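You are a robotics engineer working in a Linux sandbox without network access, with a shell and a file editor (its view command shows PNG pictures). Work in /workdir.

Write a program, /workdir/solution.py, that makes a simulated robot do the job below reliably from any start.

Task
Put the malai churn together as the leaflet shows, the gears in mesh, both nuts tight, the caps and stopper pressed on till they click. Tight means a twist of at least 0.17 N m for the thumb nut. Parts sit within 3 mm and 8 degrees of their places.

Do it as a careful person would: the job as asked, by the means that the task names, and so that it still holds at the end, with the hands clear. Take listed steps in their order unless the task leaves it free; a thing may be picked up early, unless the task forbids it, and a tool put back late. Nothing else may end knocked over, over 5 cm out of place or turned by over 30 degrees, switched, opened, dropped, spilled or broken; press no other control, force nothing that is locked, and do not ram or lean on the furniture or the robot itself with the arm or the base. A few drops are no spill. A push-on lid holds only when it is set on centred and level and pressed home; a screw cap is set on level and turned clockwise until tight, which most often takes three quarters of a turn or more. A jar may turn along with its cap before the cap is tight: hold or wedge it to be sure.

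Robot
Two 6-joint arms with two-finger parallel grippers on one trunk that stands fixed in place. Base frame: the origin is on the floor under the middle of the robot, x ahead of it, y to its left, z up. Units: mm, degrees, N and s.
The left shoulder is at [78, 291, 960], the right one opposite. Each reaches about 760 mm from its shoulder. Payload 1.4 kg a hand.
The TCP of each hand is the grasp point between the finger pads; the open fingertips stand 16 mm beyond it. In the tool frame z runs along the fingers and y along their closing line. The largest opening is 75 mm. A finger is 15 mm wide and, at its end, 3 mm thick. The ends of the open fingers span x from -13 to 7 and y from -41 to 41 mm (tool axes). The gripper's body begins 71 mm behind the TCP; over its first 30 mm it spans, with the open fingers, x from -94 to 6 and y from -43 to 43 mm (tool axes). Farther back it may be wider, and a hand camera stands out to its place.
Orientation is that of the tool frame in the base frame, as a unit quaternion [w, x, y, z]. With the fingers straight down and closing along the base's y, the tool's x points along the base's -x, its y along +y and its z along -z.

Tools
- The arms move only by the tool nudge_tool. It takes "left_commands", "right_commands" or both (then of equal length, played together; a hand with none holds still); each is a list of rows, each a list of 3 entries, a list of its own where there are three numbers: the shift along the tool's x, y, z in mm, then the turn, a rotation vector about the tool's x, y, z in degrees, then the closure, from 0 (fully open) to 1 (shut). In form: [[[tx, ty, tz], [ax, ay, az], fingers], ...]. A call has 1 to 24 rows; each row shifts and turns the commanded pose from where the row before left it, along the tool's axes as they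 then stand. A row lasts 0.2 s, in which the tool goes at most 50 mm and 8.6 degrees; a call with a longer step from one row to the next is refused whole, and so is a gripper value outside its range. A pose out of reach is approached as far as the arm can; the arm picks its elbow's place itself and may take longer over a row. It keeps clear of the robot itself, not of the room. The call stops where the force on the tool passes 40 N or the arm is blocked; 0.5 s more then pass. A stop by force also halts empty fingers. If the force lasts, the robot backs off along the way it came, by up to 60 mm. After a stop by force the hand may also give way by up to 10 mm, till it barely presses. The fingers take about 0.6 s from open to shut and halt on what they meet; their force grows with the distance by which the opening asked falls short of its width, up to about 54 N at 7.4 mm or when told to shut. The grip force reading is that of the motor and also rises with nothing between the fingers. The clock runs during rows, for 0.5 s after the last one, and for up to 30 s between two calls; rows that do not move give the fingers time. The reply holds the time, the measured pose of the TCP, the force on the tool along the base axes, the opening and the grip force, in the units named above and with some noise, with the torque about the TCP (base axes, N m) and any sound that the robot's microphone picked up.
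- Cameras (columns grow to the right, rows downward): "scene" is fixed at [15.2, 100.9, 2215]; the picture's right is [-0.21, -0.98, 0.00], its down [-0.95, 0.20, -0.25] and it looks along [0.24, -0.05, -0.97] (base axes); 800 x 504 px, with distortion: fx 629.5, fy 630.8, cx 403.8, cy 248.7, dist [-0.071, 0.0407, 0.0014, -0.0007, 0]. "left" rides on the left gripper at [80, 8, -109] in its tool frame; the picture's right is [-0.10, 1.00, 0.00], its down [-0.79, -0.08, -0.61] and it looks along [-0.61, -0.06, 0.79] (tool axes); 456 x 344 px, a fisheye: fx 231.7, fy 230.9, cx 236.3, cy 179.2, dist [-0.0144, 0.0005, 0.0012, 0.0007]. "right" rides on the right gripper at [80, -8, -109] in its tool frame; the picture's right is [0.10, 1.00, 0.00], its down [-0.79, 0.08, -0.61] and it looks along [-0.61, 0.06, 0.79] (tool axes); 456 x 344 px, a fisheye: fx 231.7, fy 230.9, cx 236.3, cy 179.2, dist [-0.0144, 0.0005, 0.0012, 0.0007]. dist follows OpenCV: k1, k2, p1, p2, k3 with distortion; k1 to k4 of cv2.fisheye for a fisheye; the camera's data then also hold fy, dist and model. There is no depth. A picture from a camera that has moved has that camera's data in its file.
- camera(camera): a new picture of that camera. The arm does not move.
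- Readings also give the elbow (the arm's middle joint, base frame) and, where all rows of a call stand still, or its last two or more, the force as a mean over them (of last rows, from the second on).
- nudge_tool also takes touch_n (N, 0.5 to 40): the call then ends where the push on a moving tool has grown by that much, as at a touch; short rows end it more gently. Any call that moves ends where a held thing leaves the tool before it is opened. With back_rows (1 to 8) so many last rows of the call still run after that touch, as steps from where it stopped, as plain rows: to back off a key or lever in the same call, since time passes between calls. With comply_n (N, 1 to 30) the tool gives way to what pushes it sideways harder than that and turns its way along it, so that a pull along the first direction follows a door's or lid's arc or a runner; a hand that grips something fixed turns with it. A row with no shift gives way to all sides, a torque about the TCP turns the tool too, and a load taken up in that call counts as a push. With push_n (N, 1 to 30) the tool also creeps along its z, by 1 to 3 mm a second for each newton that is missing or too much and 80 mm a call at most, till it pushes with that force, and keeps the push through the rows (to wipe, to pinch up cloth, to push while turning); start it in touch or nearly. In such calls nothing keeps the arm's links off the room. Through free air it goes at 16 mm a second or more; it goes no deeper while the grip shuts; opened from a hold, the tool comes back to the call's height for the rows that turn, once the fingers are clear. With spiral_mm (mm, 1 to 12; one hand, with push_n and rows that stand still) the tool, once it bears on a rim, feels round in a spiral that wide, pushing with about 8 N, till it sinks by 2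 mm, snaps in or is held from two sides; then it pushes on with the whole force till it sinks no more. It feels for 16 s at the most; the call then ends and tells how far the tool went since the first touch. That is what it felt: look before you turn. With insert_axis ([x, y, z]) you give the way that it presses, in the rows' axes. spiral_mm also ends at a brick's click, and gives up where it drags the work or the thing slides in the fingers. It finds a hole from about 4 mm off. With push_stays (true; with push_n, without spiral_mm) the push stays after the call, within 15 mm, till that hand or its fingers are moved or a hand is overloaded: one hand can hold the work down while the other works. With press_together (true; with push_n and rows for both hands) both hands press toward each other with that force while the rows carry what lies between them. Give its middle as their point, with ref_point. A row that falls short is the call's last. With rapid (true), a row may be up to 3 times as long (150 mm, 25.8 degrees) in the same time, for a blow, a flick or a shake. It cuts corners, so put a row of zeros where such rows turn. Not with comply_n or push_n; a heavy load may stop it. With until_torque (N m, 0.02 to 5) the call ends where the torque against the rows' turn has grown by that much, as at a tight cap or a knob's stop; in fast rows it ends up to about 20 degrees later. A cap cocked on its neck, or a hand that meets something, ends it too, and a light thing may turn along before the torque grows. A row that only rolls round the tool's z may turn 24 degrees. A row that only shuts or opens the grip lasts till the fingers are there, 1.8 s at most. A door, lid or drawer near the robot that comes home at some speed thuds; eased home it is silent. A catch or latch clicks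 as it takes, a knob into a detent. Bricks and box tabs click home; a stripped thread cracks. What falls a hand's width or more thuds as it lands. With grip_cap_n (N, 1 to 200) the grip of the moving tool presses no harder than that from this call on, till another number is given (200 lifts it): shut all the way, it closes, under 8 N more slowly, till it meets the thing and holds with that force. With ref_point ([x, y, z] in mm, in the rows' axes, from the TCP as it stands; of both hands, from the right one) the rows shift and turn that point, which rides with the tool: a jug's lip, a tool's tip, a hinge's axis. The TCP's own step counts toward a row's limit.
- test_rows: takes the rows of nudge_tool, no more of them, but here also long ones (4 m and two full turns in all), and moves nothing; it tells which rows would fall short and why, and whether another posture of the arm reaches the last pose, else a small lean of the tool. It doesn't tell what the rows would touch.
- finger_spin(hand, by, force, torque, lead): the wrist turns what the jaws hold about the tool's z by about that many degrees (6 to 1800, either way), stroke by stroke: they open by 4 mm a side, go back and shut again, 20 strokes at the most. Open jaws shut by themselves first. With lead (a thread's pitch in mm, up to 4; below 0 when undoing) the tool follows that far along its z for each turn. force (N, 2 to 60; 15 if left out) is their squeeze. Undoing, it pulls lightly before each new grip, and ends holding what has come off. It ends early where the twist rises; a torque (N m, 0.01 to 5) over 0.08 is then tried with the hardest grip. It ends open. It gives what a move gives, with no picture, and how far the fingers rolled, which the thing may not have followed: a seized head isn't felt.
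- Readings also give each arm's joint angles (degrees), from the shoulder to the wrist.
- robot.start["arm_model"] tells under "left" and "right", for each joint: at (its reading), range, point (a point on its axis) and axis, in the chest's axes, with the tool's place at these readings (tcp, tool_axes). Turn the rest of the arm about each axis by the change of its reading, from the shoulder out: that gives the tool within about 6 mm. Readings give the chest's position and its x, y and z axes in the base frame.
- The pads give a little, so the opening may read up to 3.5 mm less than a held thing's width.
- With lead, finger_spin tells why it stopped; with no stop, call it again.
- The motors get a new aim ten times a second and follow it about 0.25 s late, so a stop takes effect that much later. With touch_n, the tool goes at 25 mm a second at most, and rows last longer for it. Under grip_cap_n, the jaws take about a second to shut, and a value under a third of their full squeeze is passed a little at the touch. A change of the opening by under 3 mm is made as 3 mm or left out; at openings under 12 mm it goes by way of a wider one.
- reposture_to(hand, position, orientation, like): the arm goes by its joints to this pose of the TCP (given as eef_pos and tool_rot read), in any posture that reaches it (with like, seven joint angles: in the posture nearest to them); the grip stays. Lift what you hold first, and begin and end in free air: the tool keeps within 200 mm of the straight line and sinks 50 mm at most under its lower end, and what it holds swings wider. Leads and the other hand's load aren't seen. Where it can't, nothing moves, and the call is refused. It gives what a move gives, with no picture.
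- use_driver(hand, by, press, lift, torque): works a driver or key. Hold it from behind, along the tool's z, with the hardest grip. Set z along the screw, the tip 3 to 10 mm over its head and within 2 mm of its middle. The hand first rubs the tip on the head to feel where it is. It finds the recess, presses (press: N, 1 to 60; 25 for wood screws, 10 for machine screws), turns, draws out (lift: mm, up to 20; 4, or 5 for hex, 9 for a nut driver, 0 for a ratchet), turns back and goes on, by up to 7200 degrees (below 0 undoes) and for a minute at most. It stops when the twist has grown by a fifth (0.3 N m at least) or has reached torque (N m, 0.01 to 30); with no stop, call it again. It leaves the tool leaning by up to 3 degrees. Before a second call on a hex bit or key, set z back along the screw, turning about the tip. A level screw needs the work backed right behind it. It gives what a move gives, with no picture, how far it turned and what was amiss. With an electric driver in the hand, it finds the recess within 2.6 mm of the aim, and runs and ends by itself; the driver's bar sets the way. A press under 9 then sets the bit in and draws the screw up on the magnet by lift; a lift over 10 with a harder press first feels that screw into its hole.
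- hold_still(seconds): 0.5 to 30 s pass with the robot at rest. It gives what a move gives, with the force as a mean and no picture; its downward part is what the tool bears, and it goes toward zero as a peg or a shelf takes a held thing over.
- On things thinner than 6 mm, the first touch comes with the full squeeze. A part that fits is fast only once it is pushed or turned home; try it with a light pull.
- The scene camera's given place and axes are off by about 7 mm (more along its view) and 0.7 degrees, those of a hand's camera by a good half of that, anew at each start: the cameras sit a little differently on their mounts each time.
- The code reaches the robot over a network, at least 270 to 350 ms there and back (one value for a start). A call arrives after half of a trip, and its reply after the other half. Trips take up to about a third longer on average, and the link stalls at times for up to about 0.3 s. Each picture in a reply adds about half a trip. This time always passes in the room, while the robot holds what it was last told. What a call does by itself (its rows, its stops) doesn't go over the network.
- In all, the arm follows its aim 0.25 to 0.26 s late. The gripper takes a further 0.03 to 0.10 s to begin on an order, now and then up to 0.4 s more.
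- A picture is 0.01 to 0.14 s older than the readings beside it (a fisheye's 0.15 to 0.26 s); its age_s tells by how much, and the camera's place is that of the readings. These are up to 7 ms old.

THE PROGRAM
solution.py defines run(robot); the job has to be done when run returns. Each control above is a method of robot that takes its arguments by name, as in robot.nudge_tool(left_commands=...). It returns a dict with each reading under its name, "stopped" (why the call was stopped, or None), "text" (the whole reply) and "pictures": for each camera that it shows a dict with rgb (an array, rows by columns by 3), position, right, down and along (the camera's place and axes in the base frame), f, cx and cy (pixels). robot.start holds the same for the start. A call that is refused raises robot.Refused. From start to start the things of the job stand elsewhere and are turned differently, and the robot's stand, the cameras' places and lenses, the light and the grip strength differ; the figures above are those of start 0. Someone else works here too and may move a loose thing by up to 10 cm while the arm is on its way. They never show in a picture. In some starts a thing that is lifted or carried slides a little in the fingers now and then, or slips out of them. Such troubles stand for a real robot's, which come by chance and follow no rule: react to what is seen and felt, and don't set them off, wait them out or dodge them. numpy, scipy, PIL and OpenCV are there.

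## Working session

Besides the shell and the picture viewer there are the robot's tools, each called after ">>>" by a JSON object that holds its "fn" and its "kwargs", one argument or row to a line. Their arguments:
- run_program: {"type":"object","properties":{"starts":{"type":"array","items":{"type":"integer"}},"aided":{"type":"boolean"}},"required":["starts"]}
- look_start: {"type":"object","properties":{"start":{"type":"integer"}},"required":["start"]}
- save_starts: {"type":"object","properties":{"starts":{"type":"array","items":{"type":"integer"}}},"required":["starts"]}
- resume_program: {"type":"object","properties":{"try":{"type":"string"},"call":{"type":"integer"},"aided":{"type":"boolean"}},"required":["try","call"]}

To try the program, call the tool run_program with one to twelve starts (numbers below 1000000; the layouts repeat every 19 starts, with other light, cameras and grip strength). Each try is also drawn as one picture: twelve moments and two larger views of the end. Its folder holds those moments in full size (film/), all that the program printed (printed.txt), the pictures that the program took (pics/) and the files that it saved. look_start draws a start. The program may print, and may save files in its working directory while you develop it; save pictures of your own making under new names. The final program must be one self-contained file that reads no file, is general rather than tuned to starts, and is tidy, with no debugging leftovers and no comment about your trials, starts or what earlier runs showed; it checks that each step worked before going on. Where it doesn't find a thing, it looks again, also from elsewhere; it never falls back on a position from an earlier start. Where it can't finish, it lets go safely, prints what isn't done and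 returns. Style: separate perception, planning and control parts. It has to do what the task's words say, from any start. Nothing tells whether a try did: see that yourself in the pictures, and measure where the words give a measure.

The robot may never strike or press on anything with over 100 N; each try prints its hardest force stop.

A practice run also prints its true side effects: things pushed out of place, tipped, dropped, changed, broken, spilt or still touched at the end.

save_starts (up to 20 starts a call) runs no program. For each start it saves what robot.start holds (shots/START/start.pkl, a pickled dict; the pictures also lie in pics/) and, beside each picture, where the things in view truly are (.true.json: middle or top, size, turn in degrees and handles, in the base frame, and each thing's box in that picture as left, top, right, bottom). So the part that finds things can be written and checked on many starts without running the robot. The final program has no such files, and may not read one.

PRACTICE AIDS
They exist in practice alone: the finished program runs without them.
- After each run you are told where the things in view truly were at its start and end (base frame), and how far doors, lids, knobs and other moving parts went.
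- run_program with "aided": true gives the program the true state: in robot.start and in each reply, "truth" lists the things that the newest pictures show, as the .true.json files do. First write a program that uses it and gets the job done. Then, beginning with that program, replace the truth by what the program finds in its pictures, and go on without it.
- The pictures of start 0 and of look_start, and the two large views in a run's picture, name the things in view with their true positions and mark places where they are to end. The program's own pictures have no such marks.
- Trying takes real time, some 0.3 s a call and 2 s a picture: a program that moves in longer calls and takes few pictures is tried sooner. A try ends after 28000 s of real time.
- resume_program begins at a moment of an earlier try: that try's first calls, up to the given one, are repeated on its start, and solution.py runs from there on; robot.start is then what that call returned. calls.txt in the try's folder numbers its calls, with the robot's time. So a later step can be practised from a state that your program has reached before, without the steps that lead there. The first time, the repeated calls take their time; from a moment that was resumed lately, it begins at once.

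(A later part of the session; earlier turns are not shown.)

```bash
cd /workdir; cat src/a_geometry.py src/b_things.py
```

```text
"""Puts the malai churn together with two arms, guided by the hand cameras.

Parts of this file: geometry, models (the things and the robot), perception, planning, control, the job.
Units: mm, degrees, N. Poses are 4 x 4 matrices in the base frame unless said otherwise.
"""
import copy
import functools
import itertools
import math

import cv2
import numpy as np
from scipy.linalg import block_diag
from scipy.spatial.distance import cdist
from scipy.spatial.transform import Rotation

# ======================================================================================================
# Geometry
# ======================================================================================================

EX, EY, EZ = np.eye(3)
DOWN = np.diag([-1.0, 1.0, -1.0])


def unit(v):
    v = np.asarray(v, float)
    return v / np.maximum(np.linalg.norm(v, axis=-1, keepdims=True), 1e-12)


def wrap(angle, period=360.0):
    return (angle + period / 2) % period - period / 2


def ramp(x, low, high):
    return np.clip((x - low) / (high - low), 0, 1)


def heading(v):
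    return math.degrees(math.atan2(v[1], v[0]))


def angle_between(a, b):
    return math.degrees(math.acos(np.clip(unit(a) @ unit(b), -1, 1)))


def rot(v):
    return cv2.Rodrigues(np.radians(np.asarray(v, float)))[0]


def rotvec(R):
    return np.degrees(cv2.Rodrigues(np.ascontiguousarray(R))[0].ravel())


def swing(a, b):
    """The smallest rotation that takes direction a to direction b."""
    axis = np.cross(a, b)
    if np.linalg.norm(axis) < 1e-9:
        axis = np.cross(a, [0.6, 0.8, 0.0])
    return rot(unit(axis) * angle_between(a, b))


def pose(p=(0, 0, 0), R=None):
    T = np.eye(4)
    T[:3, 3] = p
    if R is not None:
        T[:3, :3] = R
    return T


def upright(p, yaw=0.0):
    return pose(p, rot(EZ * yaw))


def inv(T):
    return np.linalg.inv(T)


def apply(T, P):
    return np.asarray(P, float) @ T[:3, :3].T + T[:3, 3]


def shifted(T, d):
    return pose(T[:3, 3] + d, T[:3, :3])


def nudged(T, x):
    """T shifted by x[:3] and turned about its own origin by x[3:], both along the outer axes."""
    return pose(T[:3, 3] + x[:3], rot(x[3:]) @ T[:3, :3])


def difference(T, origin):
    """The x for which nudged(origin, x) is T."""
    return np.concatenate([T[:3, 3] - origin[:3, 3], rotvec(T[:3, :3] @ origin[:3, :3].T)])


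def tilt(T):
    return angle_between(T[:3, 2], EZ)


def lean(tool):
    return 180 - tilt(tool)


def level_distance(a, b):
    return np.linalg.norm(np.asarray(a)[..., :2] - np.asarray(b)[..., :2], axis=-1)


def strongest(options):
    """Of tuples that begin with a score, the one with the highest score, or None."""
    return max(options, key=lambda option: option[0], default=None)


def circle(r, x=0.0, y=0.0, n=36):
    a = np.arange(n) * 2 * np.pi / n
    return np.c_[x + r * np.cos(a), y + r * np.sin(a)]


def hexagon(flats):
    return circle(flats / math.sqrt(3), n=6)


def rectangle(x0, x1, y0, y1):
    return np.array([[x1, y1], [x0, y1], [x0, y0], [x1, y0]], float)


def toothed(teeth, profile):
    """An outline that repeats profile, a list of (share of the pitch, radius)."""
    share, r = np.array(profile).T
    a = (np.arange(teeth)[:, None] + share) * 2 * np.pi / teeth
    return np.c_[(r * np.cos(a)).ravel(), (r * np.sin(a)).ravel()]


def eared(r, reach, half, rounded=False, n=30):
    """The outline of a disc with two opposite tabs along x."""
    a = np.linspace(1, -1, n + 1) * (math.asin(half / r) - np.pi / 2) + np.pi / 2
    end = np.linspace(-np.pi / 2, np.pi / 2, 13)
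    tab = np.c_[reach - half + half * np.cos(end), half * np.sin(end)] if rounded else [[reach, -half], [reach, half]]
    side = np.vstack([tab, np.c_[r * np.cos(a), r * np.sin(a)]])
    return np.vstack([side, -side])


def prism(z0, z1, outline, *holes, top=None):
    """A slice of a solid; with top, its outline tapers to that one on the way up."""
    return z0, z1, [(outline, outline if top is None else top)] + [(h[::-1], h[::-1]) for h in holes]


class Solid:
    """A union of prisms, kept as points along its edges and as a stack of distance maps."""

    def __init__(self, *prisms, spacing=1.2, cell=0.25):
        self.prisms, self.cell = prisms, cell
        self.sample_edges(spacing)
        self.low, self.high = self.points.min(0) - 1, self.points.max(0) + 1
        self.middle = (self.low + self.high) / 2
        self.radius = np.linalg.norm(self.points - self.middle, axis=1).max()
        self.rasterise()
        self.find_exposed_edges()

    def sample_edges(self, spacing):
        rows = []
        for z0, z1, loops in self.prisms:
            for low, high in loops:
                A, B = np.c_[low, np.full(len(low), z0)], np.c_[high, np.full(len(low), z1)]
                side = unit(np.cross(np.roll(A, -1, 0) - A, B - A))
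                flat = np.tile(EZ, (len(A), 1))
                for a, b, other in ((A, np.roll(A, -1, 0), -flat), (B, np.roll(B, -1, 0), flat),
                                    (A, B, np.roll(side, 1, 0))):
                    length = np.linalg.norm(b - a, axis=1)
                    count = np.maximum(1, np.round(length / spacing + 0.013)).astype(int)
                    i = np.repeat(np.arange(len(a)), count)
                    t = (np.arange(len(i)) - (np.cumsum(count) - count)[i] + 0.5) / count[i]
                    rows.append(np.c_[a[i] + (b - a)[i] * t[:, None], unit(b - a)[i], side[i], other[i],
                                      (length / count)[i]])
        rows = np.vstack(rows)
        self.points, self.tangents, self.n1, self.n2 = (rows[:, i:i + 3].copy() for i in (0, 3, 6, 9))
        self.lengths = rows[:, 12]

    def rasterise(self):
        self.levels = np.unique([z for p in self.prisms for z in p[:2]])
        self.corner = self.low[:2] - 2 * self.cell
        size = np.ceil((self.high - self.low)[:2] / self.cell).astype(int) + 5
        self.volume = np.zeros((len(self.levels) + 1, size[1], size[0]), bool)
        for z0, z1, loops in self.prisms:
            outlines = [np.round((top - self.corner) / self.cell * 16).astype(np.int32) for _, top in loops]
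            mask = cv2.fillPoly(np.zeros(size[::-1], np.uint8), outlines, 1, shift=4)
            self.volume[np.searchsorted(self.levels, z0) + 1:np.searchsorted(self.levels, z1) + 1] |= mask > 0
        reach = lambda mask: cv2.distanceTransform(mask.astype(np.uint8), cv2.DIST_L2, 5)
        self.maps = np.array([reach(~mask) - reach(mask) for mask in self.volume[1:-1]]) * self.cell

    def find_exposed_edges(self):
        self.sharp = (self.n1 * self.n2).sum(1) < 0.85
        probe = lambda a, b: self.contains(self.points + 2 * self.cell * (a * self.n1 + b * self.n2))
        corner, beside, below = probe(1, 1), probe(1, -1), probe(-1, 1)
        level = np.abs(self.tangents[:, 2]) < 1e-6
        standing = self.sharp & corner & ~beside & level
        self.exposed = standing | ~(corner | self.sharp & (beside | below))
        self.n2[standing] *= -1
        self.outward = unit(self.n1 + self.n2)
        self.concave = standing | self.sharp & ~level & (np.cross(self.n2, self.n1)[:, 2] < 0)

    def cells(self, P):
        at = (P[..., :2] - self.corner) / self.cell
        held = np.clip(at, 0, np.array(self.volume.shape[:0:-1]) - 1)
        return np.rint(held[..., 1]).astype(int), np.rint(held[..., 0]).astype(int), (at - held) * self.cell

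    def contains(self, P):
        row, column, _ = self.cells(P)
        return self.volume[np.searchsorted(self.levels, P[..., 2]), row, column]

    def distance(self, P):
        """Signed distance of each point from the solid."""
        row, column, beyond = self.cells(P)
        flat, beyond = self.maps[:, row, column], np.linalg.norm(beyond, axis=1)
        flat = np.where(beyond > 0, np.hypot(flat, beyond), flat)
        height = np.maximum(self.levels[:-1, None] - P[:, 2], P[:, 2] - self.levels[1:, None])
        return (np.hypot(np.maximum(flat, 0), np.maximum(height, 0)) + np.minimum(np.maximum(flat, height), 0)).min(0)

    def hides(self, P, eye):
        """Which of the points have some of the solid between them and the eye."""
        d = eye - P
        d = np.where(np.abs(d) < 1e-9, 1e-9, d)
        a, b = (self.low - P) / d, (self.high - P) / d
        near, far = np.minimum(a, b).max(1).clip(0, 1), np.maximum(a, b).min(1).clip(0, 1)
        hit = far > near
        if hit.any():
            steps = int(((far - near) * np.linalg.norm(d, axis=1))[hit].max() / 1.5) + 3
            t = near[hit, None] + (far - near)[hit, None] * np.linspace(0, 1, steps)
            hit[hit] = self.contains(P[hit, None] + t[..., None] * d[hit, None]).any(1)
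        return hit

    def visible(self, eye):
        """Indices of the edge points seen from the eye, and which of them lie on an occluding edge."""
        d = eye - self.points
        f1, f2 = (d * self.n1).sum(1) > 0, (d * self.n2).sum(1) > 0
        i = np.flatnonzero(((f1 != f2) & ~self.concave | self.sharp & f1 & f2) & self.exposed)
        i = i[~self.hides(self.points[i] + 2 * self.cell * self.outward[i], eye)]
        return i, f1[i] != f2[i]


class Body:
    """A solid at a pose."""

    def __init__(self, name, solid, T):
        self.name, self.solid, self.T, self.flat = name, solid, T, True

    @property
    def middle(self):
        return apply(self.T, self.solid.middle)

    def at(self, T):
        return Body(self.name, self.solid, T)

    def turned(self, yaw):
        return self.at(self.T @ upright(0 * EZ, yaw))

    def distance(self, P):
        return self.solid.distance(apply(inv(self.T), P))


class Held:
    """A body that a hand has taken from its origin and holds by a grip, at the pose T in the tool frame."""

    def __init__(self, body, grip, T):
        self.body, self.origin, self.grip, self.T, self.borne = body, body.T, grip, T, 0.0

    def body_at(self, tool):
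        return self.body.at(tool @ self.T)


def move(things, T):
    for thing in things:
        thing.T = T @ thing.T


# ======================================================================================================
# Models: the things
# ======================================================================================================

TIP = 16.0  # how far the fingertips stand beyond the TCP
PAD = (TIP - 4) * EZ  # the point between the fingers that pinches small parts
TABLE = 740.0
BOARD_TOP = 750.0
SLAB = Solid(prism(845, 897, rectangle(-80, 164, -428, 428)), spacing=20, cell=2)
BOARD = Solid(prism(0, 9.8, rectangle(-139.1, 139.1, -124.1, 124.1)), spacing=4, cell=1)
LEAFLET = Solid(*[prism(z, z + 45, rectangle(0.55 * z - 5, 205, -218, 218)) for z in range(0, 270, 45)], spacing=30, cell=3)

STUD, AXLE, FILLER, HANDLE = 73.2, 44.1, -36.1, 22.7  # distances from the middle of pot, lid or crank gear
SOCKET_TOP, RIM, STUD_TOP = 26.4, 85.5, 104.3
COLLAR, SPINDLE_TOP = 20.5, 120.5
LID_TOP, BOSS_TOP, AXLE_TOP = 6.0, 11.5, 37.3
PITCH, TIGHT = 1.0, 0.17  # of the nuts: mm a turn, and N m
NUT_PINCH, NUT_OPENING = 10.0 * EZ, 47.0
HOLDER = (90.5, 70.7)  # the spindle's holder, from the middle of its board


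def gear(teeth, *flank):
    """A gear's outline; flank lists (share of the pitch, radius) from a tooth's tip to its root."""
    return toothed(teeth, [(-share, r) for share, r in flank[::-1]] + list(flank))


def pin(z0, z1, z2, r, tip, x=0.0, y=0.0):
    return prism(z0, z1, circle(r, x, y, 24)), prism(z1, z2, circle(r, x, y, 24), top=circle(tip, x, y, 24))


def cap(r, tip):
    return Solid(prism(0, 11.6, circle(r), circle(5.2)), prism(11.6, 15.1, circle(r), top=circle(tip)))


SOLIDS = {
    "pot": Solid(prism(0, 2.8, circle(56.3, n=72)), prism(2.8, 84, circle(56.3, n=72), circle(54.5, n=72)),
                 prism(84, RIM, eared(58.2, 84.1, 11.3), circle(54.7, n=72)),
                 prism(RIM, STUD_TOP, circle(2.5, STUD, n=16)), prism(RIM, STUD_TOP, circle(2.5, -STUD, n=16)),
                 prism(2.8, SOCKET_TOP, circle(10.8), circle(4.8, n=24)), spacing=2.0, cell=0.4),
    "holder": Solid(prism(0, 18.3, circle(12), circle(4.8, n=24))),
    "spindle": Solid(prism(0, COLLAR, circle(4, n=24)), prism(COLLAR, 24.7, circle(8.9)), prism(24.7, 117.7, hexagon(8.1)),
                     prism(117.7, SPINDLE_TOP, hexagon(8.1), top=hexagon(5.1))),
    "paddle": Solid(prism(0, 18.3, circle(10.9), hexagon(8.75)[::-1, ::-1]), prism(0, 18.3, rectangle(8, 45, -1.75, 1.75)),
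                    prism(0, 18.3, rectangle(-45, -8, -1.75, 1.75))),
    "spacer": Solid(prism(0, 8, circle(9.85), circle(5.55))),
    "lid": Solid(prism(0, LID_TOP, eared(59.3, 86.4, 13.1, True), circle(3.7, STUD, n=16), circle(3.7, -STUD, n=16),
                       circle(8.4), circle(10.4, 0, FILLER)), prism(LID_TOP, BOSS_TOP, circle(9.1, 0, AXLE)),
                 *pin(BOSS_TOP, 35.3, AXLE_TOP, 4.9, 3.8, y=AXLE), spacing=2.0, cell=0.4),
    "ring": Solid(prism(0, 4, circle(11.35), circle(5.55))),
    "bush": Solid(prism(0, 6.2, circle(8), circle(5.55)), prism(6.2, 13.9, circle(11.8), circle(5.55))),
    "stopper": Solid(prism(0, 6, circle(10)), prism(6, 15.8, circle(13))),
    "nut": Solid(prism(0, 4.3, circle(7.5), circle(4)), prism(4.3, 15.1, circle(12.55), circle(4))),
    "crank": Solid(prism(0, 9.1, gear(26, (0.03, 33.7), (0.16, 31.85), (0.3, 28.25)), circle(5.65)),
                   prism(9.1, 12.7, circle(8.8), circle(5.65)), *pin(9.1, 38, 42.1, 7.4, 5.1, y=HANDLE)),
    "gear": Solid(prism(0, 10.1, gear(10, (0.04, 14.25), (0.13, 13.07), (0.33, 9.4)), hexagon(8.7)),
                  prism(10.1, 18.1, circle(9.2), hexagon(8.7))),
    "spindle cap": cap(7.95, 5.2),
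    "axle cap": cap(9.1, 6.3),
}


class Kind:
    """How a loose part looks and may lie.

    patch: the radius of its coloured patch; yaws: turns to try when it stands; twins: turns that leave its outline
    alike; sides: ways to lie on its side; leans: tilts at which it may rest on a board's edge; rights: the tilt from
    which it surely falls back onto its foot."""

    def __init__(self, colour, patch, height, yaws=(0,), twins=(), sides=(rot(EY * 90),), leans=(15, 28, 40, 54, 68),
                 rights=20, two_faced=False):
        self.colour, self.patch, self.centre, self.yaws, self.twins = colour, patch, EZ * height, yaws, twins
        self.sides, self.leans, self.rights, self.two_faced = sides, leans, rights, two_faced


KINDS = {
    "lid": Kind("teal", 55, 4, range(0, 180, 10), (0, 180), (), (8,), 10),
    "crank": Kind("red", 30, 5, (0, 7), [k * 360 / 26 for k in range(26)], (), (9, 16)),
    "paddle": Kind("blue", 13, 9.15, range(0, 180, 10), (), [rot(EY * a) @ rot(EX * 90) for a in (11.7, 0, -11.7)], (12, 30),
                   35, True),
    "spacer": Kind("red", 10, 4, rights=35, two_faced=True),
    "gear": Kind("yellow", 12, 8, (0, 18), range(0, 180, 36), rights=30),
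    "bush": Kind("yellow", 12, 8),
    "nut": Kind("black", 11, 9),
    "axle cap": Kind("black", 11, 7.5),
    "spindle cap": Kind("orange", 8, 7.5),
    "stopper": Kind("grey", 12, 9),
    "ring": Kind("white", 11, 2, rights=35, two_faced=True),
}
LOOKALIKES = [("gear", "bush"), ("nut", "axle cap"), ("stopper", "ring")]
WEIGHTS = {"pot": 11.0, "spindle": 0.5, "lid": 0.8, "crank": 0.4}  # N; the other parts weigh next to nothing
ANY_YAW = range(0, 360, 15)
SLANTS = (0, 13, -13, 26, -26)


class Grip:
    """A way to hold a part: the tool's pose T in the part's frame, the pinched point and the part's width there.

    The tool may end up higher by slack."""

    def __init__(self, T, pinch, width, slack=1.0, cost=0.0):
        self.T, self.pinch, self.width, self.slack, self.cost = T, np.array(pinch, float), width, slack, cost


def from_above(width, tips, slack=2.0, at=(0, 0), yaws=ANY_YAW):
    """Grips round the upright line through at, plumb or slanting, with the fingertips at the height tips."""
    grips, pinch = [], np.array([*at, tips + 4])
    for slant, yaw in itertools.product(SLANTS, yaws):
        R, offset = rot(EZ * yaw) @ rot(-EY * slant) @ DOWN, slant / 10
        reach = (4 - (5.6 - abs(offset)) * abs(R[2, 0])) / -R[2, 2]
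        grips.append(Grip(pose(pinch - R @ [offset, 0, TIP - reach], R), pinch, width, slack, abs(slant) / 5))
    return grips


def from_any_side(width, pinch, closings=None, reaches=(9, 6, 3), offsets=(0, 3, -3, -6)):
    """Grips that pinch a point along one of the closing lines, with the fingertips past it by one of the reaches."""
    for closing in np.c_[circle(1, n=24), np.zeros(24)] if closings is None else closings:
        for angle in range(0, 360, 10):
            z = rot(closing * angle) @ (EX if closing[2] else -EZ)
            R = np.array([np.cross(closing, z), closing, z]).T
            for reach, offset in itertools.product(reaches, offsets):
                if offset >= -3 - 0.9 * reach:
                    cost = (9 - reach + abs(offset)) / 3 + 8 * abs(closing[1] * closing[2])
                    yield Grip(pose(pinch + R @ [-offset, 0, reach - TIP], R), pinch, width, cost=cost)


def turned_about_z(axis, yaws):
    return [rot(EZ * yaw) @ axis for yaw in yaws]


ACROSS_PADDLE = (0, 180, 15, -15, 165, 195, 30, -30, 150, 210)
ACROSS_BLADE = [rot(EX * skew) @ EZ for skew in (0, 180, 18, -18, 162, 198)]
UPRIGHT_GRIPS = {
    "spindle": from_above(8.1, 88.0, 4, yaws=range(0, 360, 60)),
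    "paddle": from_above(21.8, 7.0, 3, yaws=ACROSS_PADDLE),
    "spacer": from_above(19.7, 1.0),
    "lid": from_above(9.8, 15.0, at=(0, AXLE)),
    "ring": from_above(22.7, 0.0, 0.5),
    "bush": from_above(23.6, 8.0, 1.7),
    "stopper": from_above(26.0, 8.5),
    "nut": from_above(25.1, 5.0, 2.5),
    "crank": from_above(14.8, 18.0, 3, (0, HANDLE)),
    "gear": from_above(18.4, 11.5, 1.5),
    "spindle cap": from_above(15.9, 3.5),
    "axle cap": from_above(18.2, 3.5),
}
PINCHES = {
    "pot": [(4.5, (55.4 * c, 55.4 * s, 76), turned_about_z(np.array([c, s, 0]), (0, 180)), (9,), (0,))
            for c, s in circle(1, n=12) if abs(s) > 0.6],
    "spindle": [(8.1, (0, 0, 100), turned_about_z(EY, range(0, 360, 60)))],
    "paddle": [(21.8, (0, 0, 12), turned_about_z(EY, ACROSS_PADDLE)), (18.3, (25, 0, 9.15), ACROSS_BLADE, (7, 4), (0,)),
               (18.3, (-25, 0, 9.15), ACROSS_BLADE, (7, 4), (0,))],
    "spacer": [(19.7, (0, 0, 4))],
    "lid": [(9.8, (0, AXLE, 24))],
    "ring": [(22.7, (0, 0, 2), None, (6, 3, 1.5))],
    "bush": [(23.6, (0, 0, 10))],
    "stopper": [(26.0, (0, 0, 11))],
    "nut": [(25.1, (0, 0, 9.7))],
    "crank": [(14.8, (0, HANDLE, 27))],
    "gear": [(28.0, (0, 0, 5.5))],
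    "spindle cap": [(15.9, (0, 0, 7))],
    "axle cap": [(18.2, (0, 0, 7))],
}


class Place:
    """Where a part goes: onto its host at xy and the height z, turned by one of the yaws.

    It gets there through mouths, each a host and the height of its top, and is let go drop above its seat.
    Then it may have to be pressed or screwed home."""

    def __init__(self, name, host, xy, z, mouths, yaws=ANY_YAW, drop=0.0, home=None):
        self.name, self.host, self.xy, self.z, self.mouths = name, host, xy, z, mouths
        self.yaws, self.drop, self.home = yaws, drop, home


MIDDLE = (0, 0)
ON_SPINDLE, ON_AXLE, IN_LID, ON_STUDS = ("spindle", SPINDLE_TOP), ("lid", AXLE_TOP), ("lid", LID_TOP), ("pot", STUD_TOP)
LEAFLET_STEPS = [
    Place("spindle", "pot", MIDDLE, SOCKET_TOP - COLLAR, [("pot", SOCKET_TOP)], (30, 210)),
    Place("paddle", "spindle", MIDDLE, 24.7, [ON_SPINDLE], (-30, 150), 12),
    Place("spacer", "spindle", MIDDLE, 43.0, [ON_SPINDLE], drop=6),
    Place("paddle", "spindle", MIDDLE, 51.0, [ON_SPINDLE], (30, 210), 4),
    Place("lid", "pot", MIDDLE, RIM, [ON_SPINDLE, ON_STUDS], (0, 180)),
    Place("ring", "lid", (0, AXLE), BOSS_TOP, [ON_AXLE], drop=4),
    Place("bush", "lid", MIDDLE, LID_TOP - 6.2, [ON_SPINDLE, IN_LID], home="push"),
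    Place("stopper", "lid", (0, FILLER), LID_TOP - 6.0, [IN_LID], home="click"),
    Place("nut", "pot", (STUD, 0), RIM + LID_TOP, [ON_STUDS], drop=6, home="screw"),
    Place("nut", "pot", (-STUD, 0), RIM + LID_TOP, [ON_STUDS], drop=6, home="screw"),
    Place("crank", "lid", (0, AXLE), BOSS_TOP + 4, [ON_AXLE], (0,)),
    Place("gear", "spindle", MIDDLE, 93.4, [ON_SPINDLE], range(0, 360, 60)),
    Place("spindle cap", "spindle", MIDDLE, 112.0, [ON_SPINDLE], home="click"),
    Place("axle cap", "lid", (0, AXLE), 28.2, [ON_AXLE], home="click"),
]
```

```bash
cd /workdir; cat src/e_survey.py
```

```text
# ======================================================================================================
# Perception: the table from above
# ======================================================================================================

class Plan:
    """A level grid, seen from above: rows run along x, columns along y."""

    def __init__(self, low, high, cell):
        self.cell = cell
        self.xy = np.stack(np.meshgrid(*(np.arange(a, b, cell) for a, b in zip(low, high)), indexing="ij"), -1)

    def points(self, z):
        return np.dstack([self.xy, np.full(self.xy.shape[:2], z)])

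    def mosaic(self, views, z, image_of):
        """The median of the views' images laid out on the level z, and where any of them is valid and not NaN."""
        layers = [np.full(self.xy.shape[:2], np.inf)]
        for view in views:
            uv = view.project(self.points(z))
            layers.append(np.where(view.shows(uv), sample(image_of(view), uv), np.inf))
        layers = np.sort(layers, axis=0)
        count = np.isfinite(layers).sum(0)
        middle = np.take_along_axis(layers, np.array([(count - 1) // 2, count // 2]), 0).mean(0)
        return np.where(count > 0, middle, 0).astype(np.float32), count > 0

    def kernel(self, outline, yaw, half):
        """A mask, half cells to each side, of an outline turned by yaw."""
        corners = np.rint((outline @ rot(EZ * yaw)[:2, :2].T / self.cell + half)[:, ::-1] * 16).astype(np.int32)
        return cv2.fillPoly(np.zeros((2 * half + 1,) * 2, np.uint8), [corners], 1, shift=4).astype(np.float32)

    def contrast(self, image, known, inner, outer, yaw=0.0):
        """For each cell, the image's mean inside the inner outline less its mean between that and the outer one."""
        half = math.ceil(np.linalg.norm(outer, axis=1).max() / self.cell)
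        inside, known = self.kernel(inner, yaw, half), known.astype(np.float32)
        total = lambda values, kernel: cv2.filter2D(values, -1, kernel, borderType=cv2.BORDER_CONSTANT)
        mean = lambda kernel: total(image * known, kernel) / (total(known, kernel) + 0.1 * kernel.sum())
        return mean(inside) - mean(self.kernel(outer, yaw, half) * (1 - inside))

    def peak(self, score):
        at = np.unravel_index(np.argmax(score), score.shape)
        return float(score[at]), self.xy[at]


TOP = Plan((100, -760), (950, 760), 5.0)


def find_board(views, side):
    """How clearly the wooden board on that side of the robot (1 left, -1 right) stands out, and the board."""
    wood, known = TOP.mosaic(views, BOARD_TOP, woodness)
    shapes, here = (rectangle(-140, 140, -125, 125), rectangle(-165, 165, -150, 150)), side * TOP.xy[..., 1] > 60
    score, xy, yaw = strongest((*TOP.peak(TOP.contrast(wood, known, *shapes, yaw) * here), yaw) for yaw in range(-40, 41, 4))
    return score, Body("board", BOARD, upright([*xy, TABLE], yaw))


def table_colour(views, boards):
    """The colour of the bare table, sampled behind the boards and between them; it serves as the camera's white."""
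    a, b = (board.T[:3, 3] for board in boards)
    P = [(a + b) / 2 + [x, y, 0] for x in range(-140, 141, 20) for y in range(-120, 121, 20) if math.hypot(x, y) > 90]
    P = np.array([p for p in P if min(board.distance(p[None])[0] for board in boards) > 20])
    seen = [sample(view.light, view.project(P)[:, None])[view.shows(view.project(P)), 0] for view in views]
    seen = np.vstack(seen)
    return np.median(seen / seen.sum(1, keepdims=True), axis=0) * np.median(seen.sum(1))


def find_table_edges(views, boards):
    """The x of the table's front edge and the y of its right edge, where the wall is."""
    bare, known = TOP.mosaic(views, TABLE, lambda view: view.tint("table"))
    x, y = TOP.xy[:, 0, 0], TOP.xy[0, :, 1]
    middle, right = np.mean([board.T[:2, 3] for board in boards], axis=0), boards[1].T[1, 3] - 140

    def onset(profile, places, allowed):
        rise = np.convolve(profile, np.r_[np.ones(8), -np.ones(8)], "same")
        return float(places[np.argmax(np.where(allowed, rise, -np.inf))])

    across, along = (y > right - 60) & (y < middle[1] + 300), np.abs(x - middle[0]) < 140
    front = onset(bare[:, across].mean(1), x, x < middle[0] - 100)
    return front, onset(bare[along].sum(0) / (known[along].sum(0) + 1), y, y < right)


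def find_leaflet(views, boards):
    """How clearly the foot of the leaflet stands out behind the boards, and the leaflet."""
    pale, known = TOP.mosaic(views, TABLE + 3, lambda view: view.tint("paper"))
    shapes = rectangle(0, 40, -210, 210), rectangle(-35, 40, -230, 230)
    behind = TOP.xy[..., 0] > min(board.T[0, 3] for board in boards)
    score, xy, yaw = strongest((*TOP.peak(TOP.contrast(pale, known, *shapes, yaw) * behind), yaw) for yaw in range(-30, 31, 2))
    return score, Body("leaflet", LEAFLET, upright([*xy, TABLE], yaw))


def find_pot(views, low, high):
    """The pot, sought by its rim between two corners, with the share of its edges that the views bear out."""
    plan = Plan(low, high, 2.0)
    steep, known = plan.mosaic(views, TABLE + RIM, steepness)
    _, xy = plan.peak(plan.contrast(steep, known, circle(60.5), circle(70)) * 60.5 ** 2
                      - plan.contrast(steep, known, circle(52.5), circle(70)) * 52.5 ** 2)
    views = nearest(views, [*xy, TABLE + RIM], 5)
    pot = Body("pot", SOLIDS["pot"], upright([*xy, TABLE]))
    fit(pot, views, information([5, 5, 0.3, 0.2, 0.2, 0.01]), reaches=(6, 4, 3))
    _, pot = strongest((support(turned, views, reach=3), turned) for turned in (pot.turned(yaw) for yaw in range(0, 180, 3)))
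    return fit(pot, views, information([3, 3, 0.3, 0.2, 0.2, 3]), reaches=(3, 3, 2, 2)), pot


def find_spindle(views, boards):
    """The spindle and its holder near a corner of a board, with the share of their edges that the views bear out."""
    found = []
    for board, x, y in itertools.product(boards, (-HOLDER[0], HOLDER[0]), (-HOLDER[1], HOLDER[1])):
        holder, spindle = (Body(name, SOLIDS[name], board.T @ upright([x, y, 10])) for name in ("holder", "spindle"))
        score = fit(spindle, nearest(views, spindle.middle, 5), information([2, 2, 0.2, 0.2, 0.2, 0.1]), [holder, spindle],
                    riders=[holder])
        found.append((score, spindle, holder))
    return strongest(found)


def nearest(views, point, count, reach=math.inf):
    """The nearest views that show a point and what is round it."""
    around = np.asarray(point) + 12 * np.array([0 * EX, EX, -EX, EY, -EY])
    distance = lambda view: np.linalg.norm(view.T[:3, 3] - point)
    return sorted((v for v in views if distance(v) < reach and v.shows(v.project(around)).all()), key=distance)[:count]


# ======================================================================================================
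# Perception: telling the parts and how they lie
# ======================================================================================================

FLAT = information([4, 4, 0.3, 0.3, 0.3, 15])  # the weights of guesses for a part that stands, and for any other
LOOSE = information([4, 4, 1.5, 10, 10, 15])


def blanked(image, view, bodies):
    """The image with NaN where the bodies are."""
    mask = np.zeros(image.shape, np.uint8)
    for body in bodies:
        X = apply(inv(view.T) @ body.T, body.solid.points[::3])
        if X[:, 2].min() > 0:
            fill_hull(mask, view.pixels(X), 1)
    return np.where(cv2.dilate(mask, np.ones((3, 3), np.uint8)), np.float32("nan"), image)


def sightings(views, world, name=None):
    """Places where the views show something new that is like the named part, or like anything; the clearest first."""
    plan, patch, scores = Plan((60, -700), (850, 700), 2.5), KINDS[name].patch if name else 12, []
    images = {view: blanked(view.tint(KINDS[name].colour) if name else steepness(view), view, world.parts) for view in views}
    for level in (BOARD_TOP + 5, TABLE + 5):
        image, known = plan.mosaic(views, level, images.get)
        scores.append(plan.contrast(image, known, circle(patch), circle(1.3 * patch + 14)) * known)
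    off_board = world.board_distance(plan.points(TABLE + 5))
    shade = ramp(level_distance(plan.xy, world.named("pot")[0].middle), 85, 70)
    score = np.where(off_board < 0, scores[0], np.maximum(*scores)) * world.on_table(plan.xy)
    score *= (1 - 0.5 * ramp(off_board, 50, 150)) * (1 - 0.6 * shade)
    for _ in range(8):
        clarity, xy = plan.peak(score)
        if clarity > 0.08:
            yield np.array([*xy, BOARD_TOP + 5])
        score[level_distance(plan.xy, xy) < patch + 9] = 0


def centred(spot, views, name):
    """The middle of the part's coloured patch at a spot."""
    kind, reach = KINDS[name], SOLIDS[name].radius
    plan = Plan(spot[:2] - 1.6 * reach, spot[:2] + 1.6 * reach, max(1.0, reach / 20))
    tint, _ = plan.mosaic(views, spot[2], lambda view: view.tint(kind.colour))
    xy = spot[:2]
    for _ in range(4):
        weights = tint * (np.linalg.norm(plan.xy - xy, axis=2) < 1.1 * reach)
        xy = (np.tensordot(weights, plan.xy, 2) + xy) / (weights.sum() + 1)
    return np.array([*xy, spot[2]])


def ways_to_lie(name, spot, world):
    """Poses in which the part may rest at a spot, each with whether it stands flat."""
    kind, solid = KINDS[name], SOLIDS[name]
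    faces = [rot(EZ * yaw) @ rot(EX * flip) for yaw in kind.yaws for flip in (0, 180)[:1 if kind.two_faced else 2]]
    turns = [(R, True) for R in faces]
    turns += [(rot(EZ * yaw) @ R, False) for R in kind.sides for yaw in range(0, 180 if kind.two_faced else 360, 20)]
    for outward in world.ledges(spot, solid.radius):
        turns += [(rot(np.cross(EZ, outward) * angle) @ R, False) for R in faces for angle in kind.leans]
    for R, flat in turns:
        body = Body(name, solid, pose(spot - R @ kind.centre, R))
        world.set_down(body)
        yield body, flat and world.bears(body)


def likeness(body, views, others):
    """How well the body's silhouette covers its colour in the views (0 to 1)."""
    both, either, into = 0.0, 1.0, inv(body.T)
    steps = np.linspace(-1, 1, 27)
    disc = np.array([(a, b) for a in steps for b in steps if a * a + b * b <= 1])
    for view in views:
        eye = view.T[:3, 3]
        distance = np.linalg.norm(body.middle - eye)
        uv = view.project(body.middle) + disc * (body.solid.radius + 4) * view.focal / distance
        uv = uv[view.shows(uv)]
        if len(uv):
            ends = eye + view.rays(uv) * (distance + body.solid.radius)
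            covered = body.solid.hides(apply(into, ends), apply(into, eye))
            tint = sample(view.tint(KINDS[body.name].colour), uv[:, None])[:, 0]
            for other in others:
                tint[other.solid.hides(apply(inv(other.T), ends), apply(inv(other.T), eye)) & ~covered] = 0
            both, either = both + tint @ covered, either + np.maximum(tint, covered).sum()
    return both / either


def recognise(name, spot, views, world):
    """The named part as it best fits the views at a spot, and a score for that (0 to 1)."""
    kind, spot = KINDS[name], centred(spot, views, name)
    parts = [part for part in world.parts if part.distance(spot[None])[0] < SOLIDS[name].radius + 20]
    others, guesses = parts + world.boards, []
    for body, flat in ways_to_lie(name, spot, world):
        body.flat = flat
        match = slide(body, views, others, lattice(9, (0,) if flat else (-5, -2.5, 0, 2.5)))
        guesses.append((match + 0.3 * likeness(body, views, parts), body))
    guesses = [body for _, body in sorted(guesses, key=lambda guess: -guess[0])]
    fitted = []
    for body in guesses[:6] + [body for body in guesses[6:] if body.flat][:2]:
        borne = fit(body, views, FLAT if body.flat else LOOSE, others, (4, 3, 3, 2, 2))
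        fitted.append(((2 * borne + likeness(body, views, parts)) / 3 + 0.03 * body.flat, body))
    score, body = strongest(fitted)
    if kind.twins:
        _, twin = strongest((support(twin, views, others), twin) for twin in map(body.turned, kind.twins))
        body.T = twin.T
        score = (2 * fit(body, views, FLAT if body.flat else LOOSE, others, (2, 2)) + likeness(body, views, parts)) / 3
    if kind.two_faced and tilt(body.T) > 90:
        body.T = body.T @ pose(EZ * 2 * kind.centre[2], rot(EX * 180))
    return score, body


# ======================================================================================================
# Perception: the part in the hand, and the churn as it grows
# ======================================================================================================

def fit_held(view, body, spread, reaches):
    """Fits a body in the hand, which may be off by spread across, between and down the fingers' pads."""
    closing = view.tool[:3, 1]
    across = unit(np.cross(EZ, closing))
    axes = np.array([across, closing, np.cross(across, closing)]).T
    weight = information(spread, axes, body.T[:3, :3] @ view.held.grip.pinch) + spin_lock(body)
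    return fit(body, [view], weight, reaches=reaches, slop=VIEW_SLOP / 10)


def best_shifted(view, axis, angles, shifts, doubt):
    """The part in the hand, turned about its pinched point and shifted as suits the picture best; less is likelier."""
    body = view.held.body_at(view.tool)
    pinch = apply(body.T, view.held.grip.pinch)
    turned = [(angle, body.at(pose(pinch, rot(axis * angle)) @ pose(-pinch) @ body.T)) for angle in angles]
    costs = doubt * np.linalg.norm(shifts, axis=1)
    return strongest((slide(twin, [view], [], shifts, costs) - doubt * abs(angle) / 2, twin) for angle, twin in turned)[1]


def see_taken(view):
    """Fits a part that has just been gripped; it may have been pushed or turned on the ground. Returns the share borne out."""
    held = view.held
    across = unit(np.cross(EZ, view.tool[:3, 1]))
    angles = [0] if is_round(held.body) and tilt(held.origin) < 4 else range(-12, 13, 3)
    twins = held.body_at(view.tool), best_shifted(view, EZ, angles, np.outer(np.arange(-9, 9.1, 0.5), across), 0.006)
    held.borne, twin = strongest((fit_held(view, twin, [2, 0.4, 0.35, 0.5, 0.7, 3], (3, 2, 2)), twin) for twin in twins)
    before = held.T  #D
    held.body.T, held.T = twin.T, inv(view.tool) @ twin.T
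    log(' taken %.2f' % held.borne, difference(held.T, before), 'off grip', difference(held.T, inv(held.grip.T)), truth(held.body))  #D
    return held.borne


def see_held(view):
    """Fits the part in the hand anew; it may have slid along the fingers or swung. Returns the share borne out."""
    held, closing = view.held, view.tool[:3, 1]
    twin = held.body_at(view.tool)
    borne = fit_held(view, twin, [0.15, 0.3, 1.0, 0.3, 0.4, 1], (3, 2, 2))
    rival = 0  #D
    if borne < 0.8 * held.borne or borne < 0.3:
        down = unit(closing * closing[2] - EZ)
        slid = best_shifted(view, closing, range(-24, 25, 4), np.outer(np.arange(-4, 14.1, 0.5), down), 0.006)
        rival = fit_held(view, slid, [0.7, 0.3, 1.5, 0.5, 2, 3], (3, 2, 2))
        if rival > max(0.3, borne + 0.13):
            log(' SLID', '%.2f %.2f' % (borne, rival), difference(slid.T, twin.T))  #D
            borne, twin = rival, slid
    before = held.T  #D
    held.body.T, held.T, held.borne = twin.T, inv(view.tool) @ twin.T, (held.borne + borne) / 2
    log(' held %.2f %.2f' % (borne, rival), difference(held.T, before), truth(held.body))  #D
    return borne


def is_round(body):
    return body.name in KINDS and len(KINDS[body.name].yaws) == 1


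def spin_lock(body):
    """A weight that keeps a round part from being turned about its own axis."""
    return information([1e3, 1e3, 1e3, 1e3, 1e3, 0.1 if is_round(body) else 1e3], body.T[:3, :3])


class Churn:
    """The pot with the parts that are on it so far."""

    def __init__(self, pot):
        self.parts, self.hosts, self.filled, self.views = [pot], {}, {}, []

    def __getitem__(self, name):
        return next((part for part in self.parts if part.name == name), None)

    def add(self, part, place):
        self.parts.append(part)
        self.hosts[part], self.filled[place], self.views = self[place.host], part, []

    def borne_by(self, host):
        return [body for part in self.hosts if self.hosts[part] is host for body in (part, *self.borne_by(part))]

    def seat(self, place, yaw, above=0.0):
        return self[place.host].T @ upright((*place.xy, place.z + above), yaw)

    def mouth(self, place, k, yaw, above=0.0):
        host, top = place.mouths[k]
        return pose(apply(self[host].T, (*place.xy, top + above)), self.seat(place, yaw)[:3, :3])

    def relocate(self, pot):
        """Moves the whole churn to where the pot has been found anew."""
        old = self["pot"].T
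        T = min((pot.T, pot.turned(180).T), key=lambda T: abs(difference(T, old)[5]))
        move(self.parts, T @ inv(old))
        self.views = []

    def hover(self, place, yaw):
        """Where a part waits over its place, clear of the whole churn."""
        top = max(apply(part.T, part.solid.points)[:, 2].max() for part in self.parts)
        return self.mouth(place, 0, yaw, max(28.0, top + 12 - self.mouth(place, 0, yaw)[2, 3]))

    def yaws(self, place):
        """The yaws that suit a place; for the small gear, those at which its teeth fall between the crank's."""
        if place.name != "gear":
            return place.yaws
        crank, spindle = self["crank"].T, self["spindle"].T
        line = heading(spindle[:3, 3] - crank[:3, 3])
        clash = lambda yaw: abs(wrap((heading(crank[:3, 0]) - line) * 26 / 360 + (heading(spindle[:3, 0]) + yaw - line) / 36 - 0.5, 1))
        return sorted(place.yaws, key=clash)[:2]

    def refit(self, body, views, weight, guess=None, riders=(), reaches=(3, 2, 2)):
        before = body.T
        score = fit(body, views, weight, self.parts, reaches, guess, riders)
        move([part for part in self.borne_by(body) if part not in riders], body.T @ inv(before))
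        return score

    def height_error(self, part, view, up_to):
        """How far a part is seen to be above where it is thought to be, and the share of its edges borne out there."""
        twin, others = part.at(part.T), [body for body in self.parts if body is not part]
        slide(twin, [view], others, np.outer(np.arange(-3, up_to), EZ))
        borne = fit(twin, [view], information([0.5, 0.5, 3, 0.5, 0.5, 4]) + spin_lock(part), others, (3, 2, 2))
        return twin.T[2, 3] - part.T[2, 3], borne

    def see(self, view, wide=False):
        """Fits the pot, the lid and the spindle to a new picture. Returns the share borne out."""
        pot, lid, spindle = self["pot"], self["lid"], self["spindle"]
        before, level = pot.T, upright((*pot.T[:2, 3], TABLE), heading(pot.T[:3, 0]))
        borne = self.refit(pot, [view], information([4, 4, 1, 0.3, 0.3, 4]), level, [lid] if lid else [],
                           (8, 5, 3, 2, 2) if wide else (3, 2, 2))
        if borne < 0.25:
            log(' POT UNSEEN %.2f' % borne)  #D
            move(self.parts, before @ inv(pot.T))
            return borne
        move(self.views, pot.T @ inv(before))
        self.views = self.views[-2:] + [view]
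        log(' pot %.2f' % borne, difference(pot.T, before), pot.T[:3, 3])  #D
        if lid:
            score = self.refit(lid, self.views, information([0.4, 0.4, 0.2, 0.1, 0.1, 0.4]))
            log(' lid %.2f' % score, difference(inv(pot.T) @ lid.T, pose()))  #D
        if spindle:
            guess = pose(apply(pot.T, EZ * (SOCKET_TOP - COLLAR)), swing(spindle.T[:3, 2], pot.T[:3, 2]) @ spindle.T[:3, :3])
            score = self.refit(spindle, self.views, information([0.4, 0.4, 0.2, 1, 1, 1.5], None, COLLAR * EZ), guess,
                               reaches=(4, 3, 2, 2))
            log(' spindle %.2f' % score, 'yaw %.1f' % heading((inv(pot.T) @ spindle.T)[:3, 0]), 'top', apply(inv(pot.T) @ spindle.T, EZ * SPINDLE_TOP))  #D
        return borne
```

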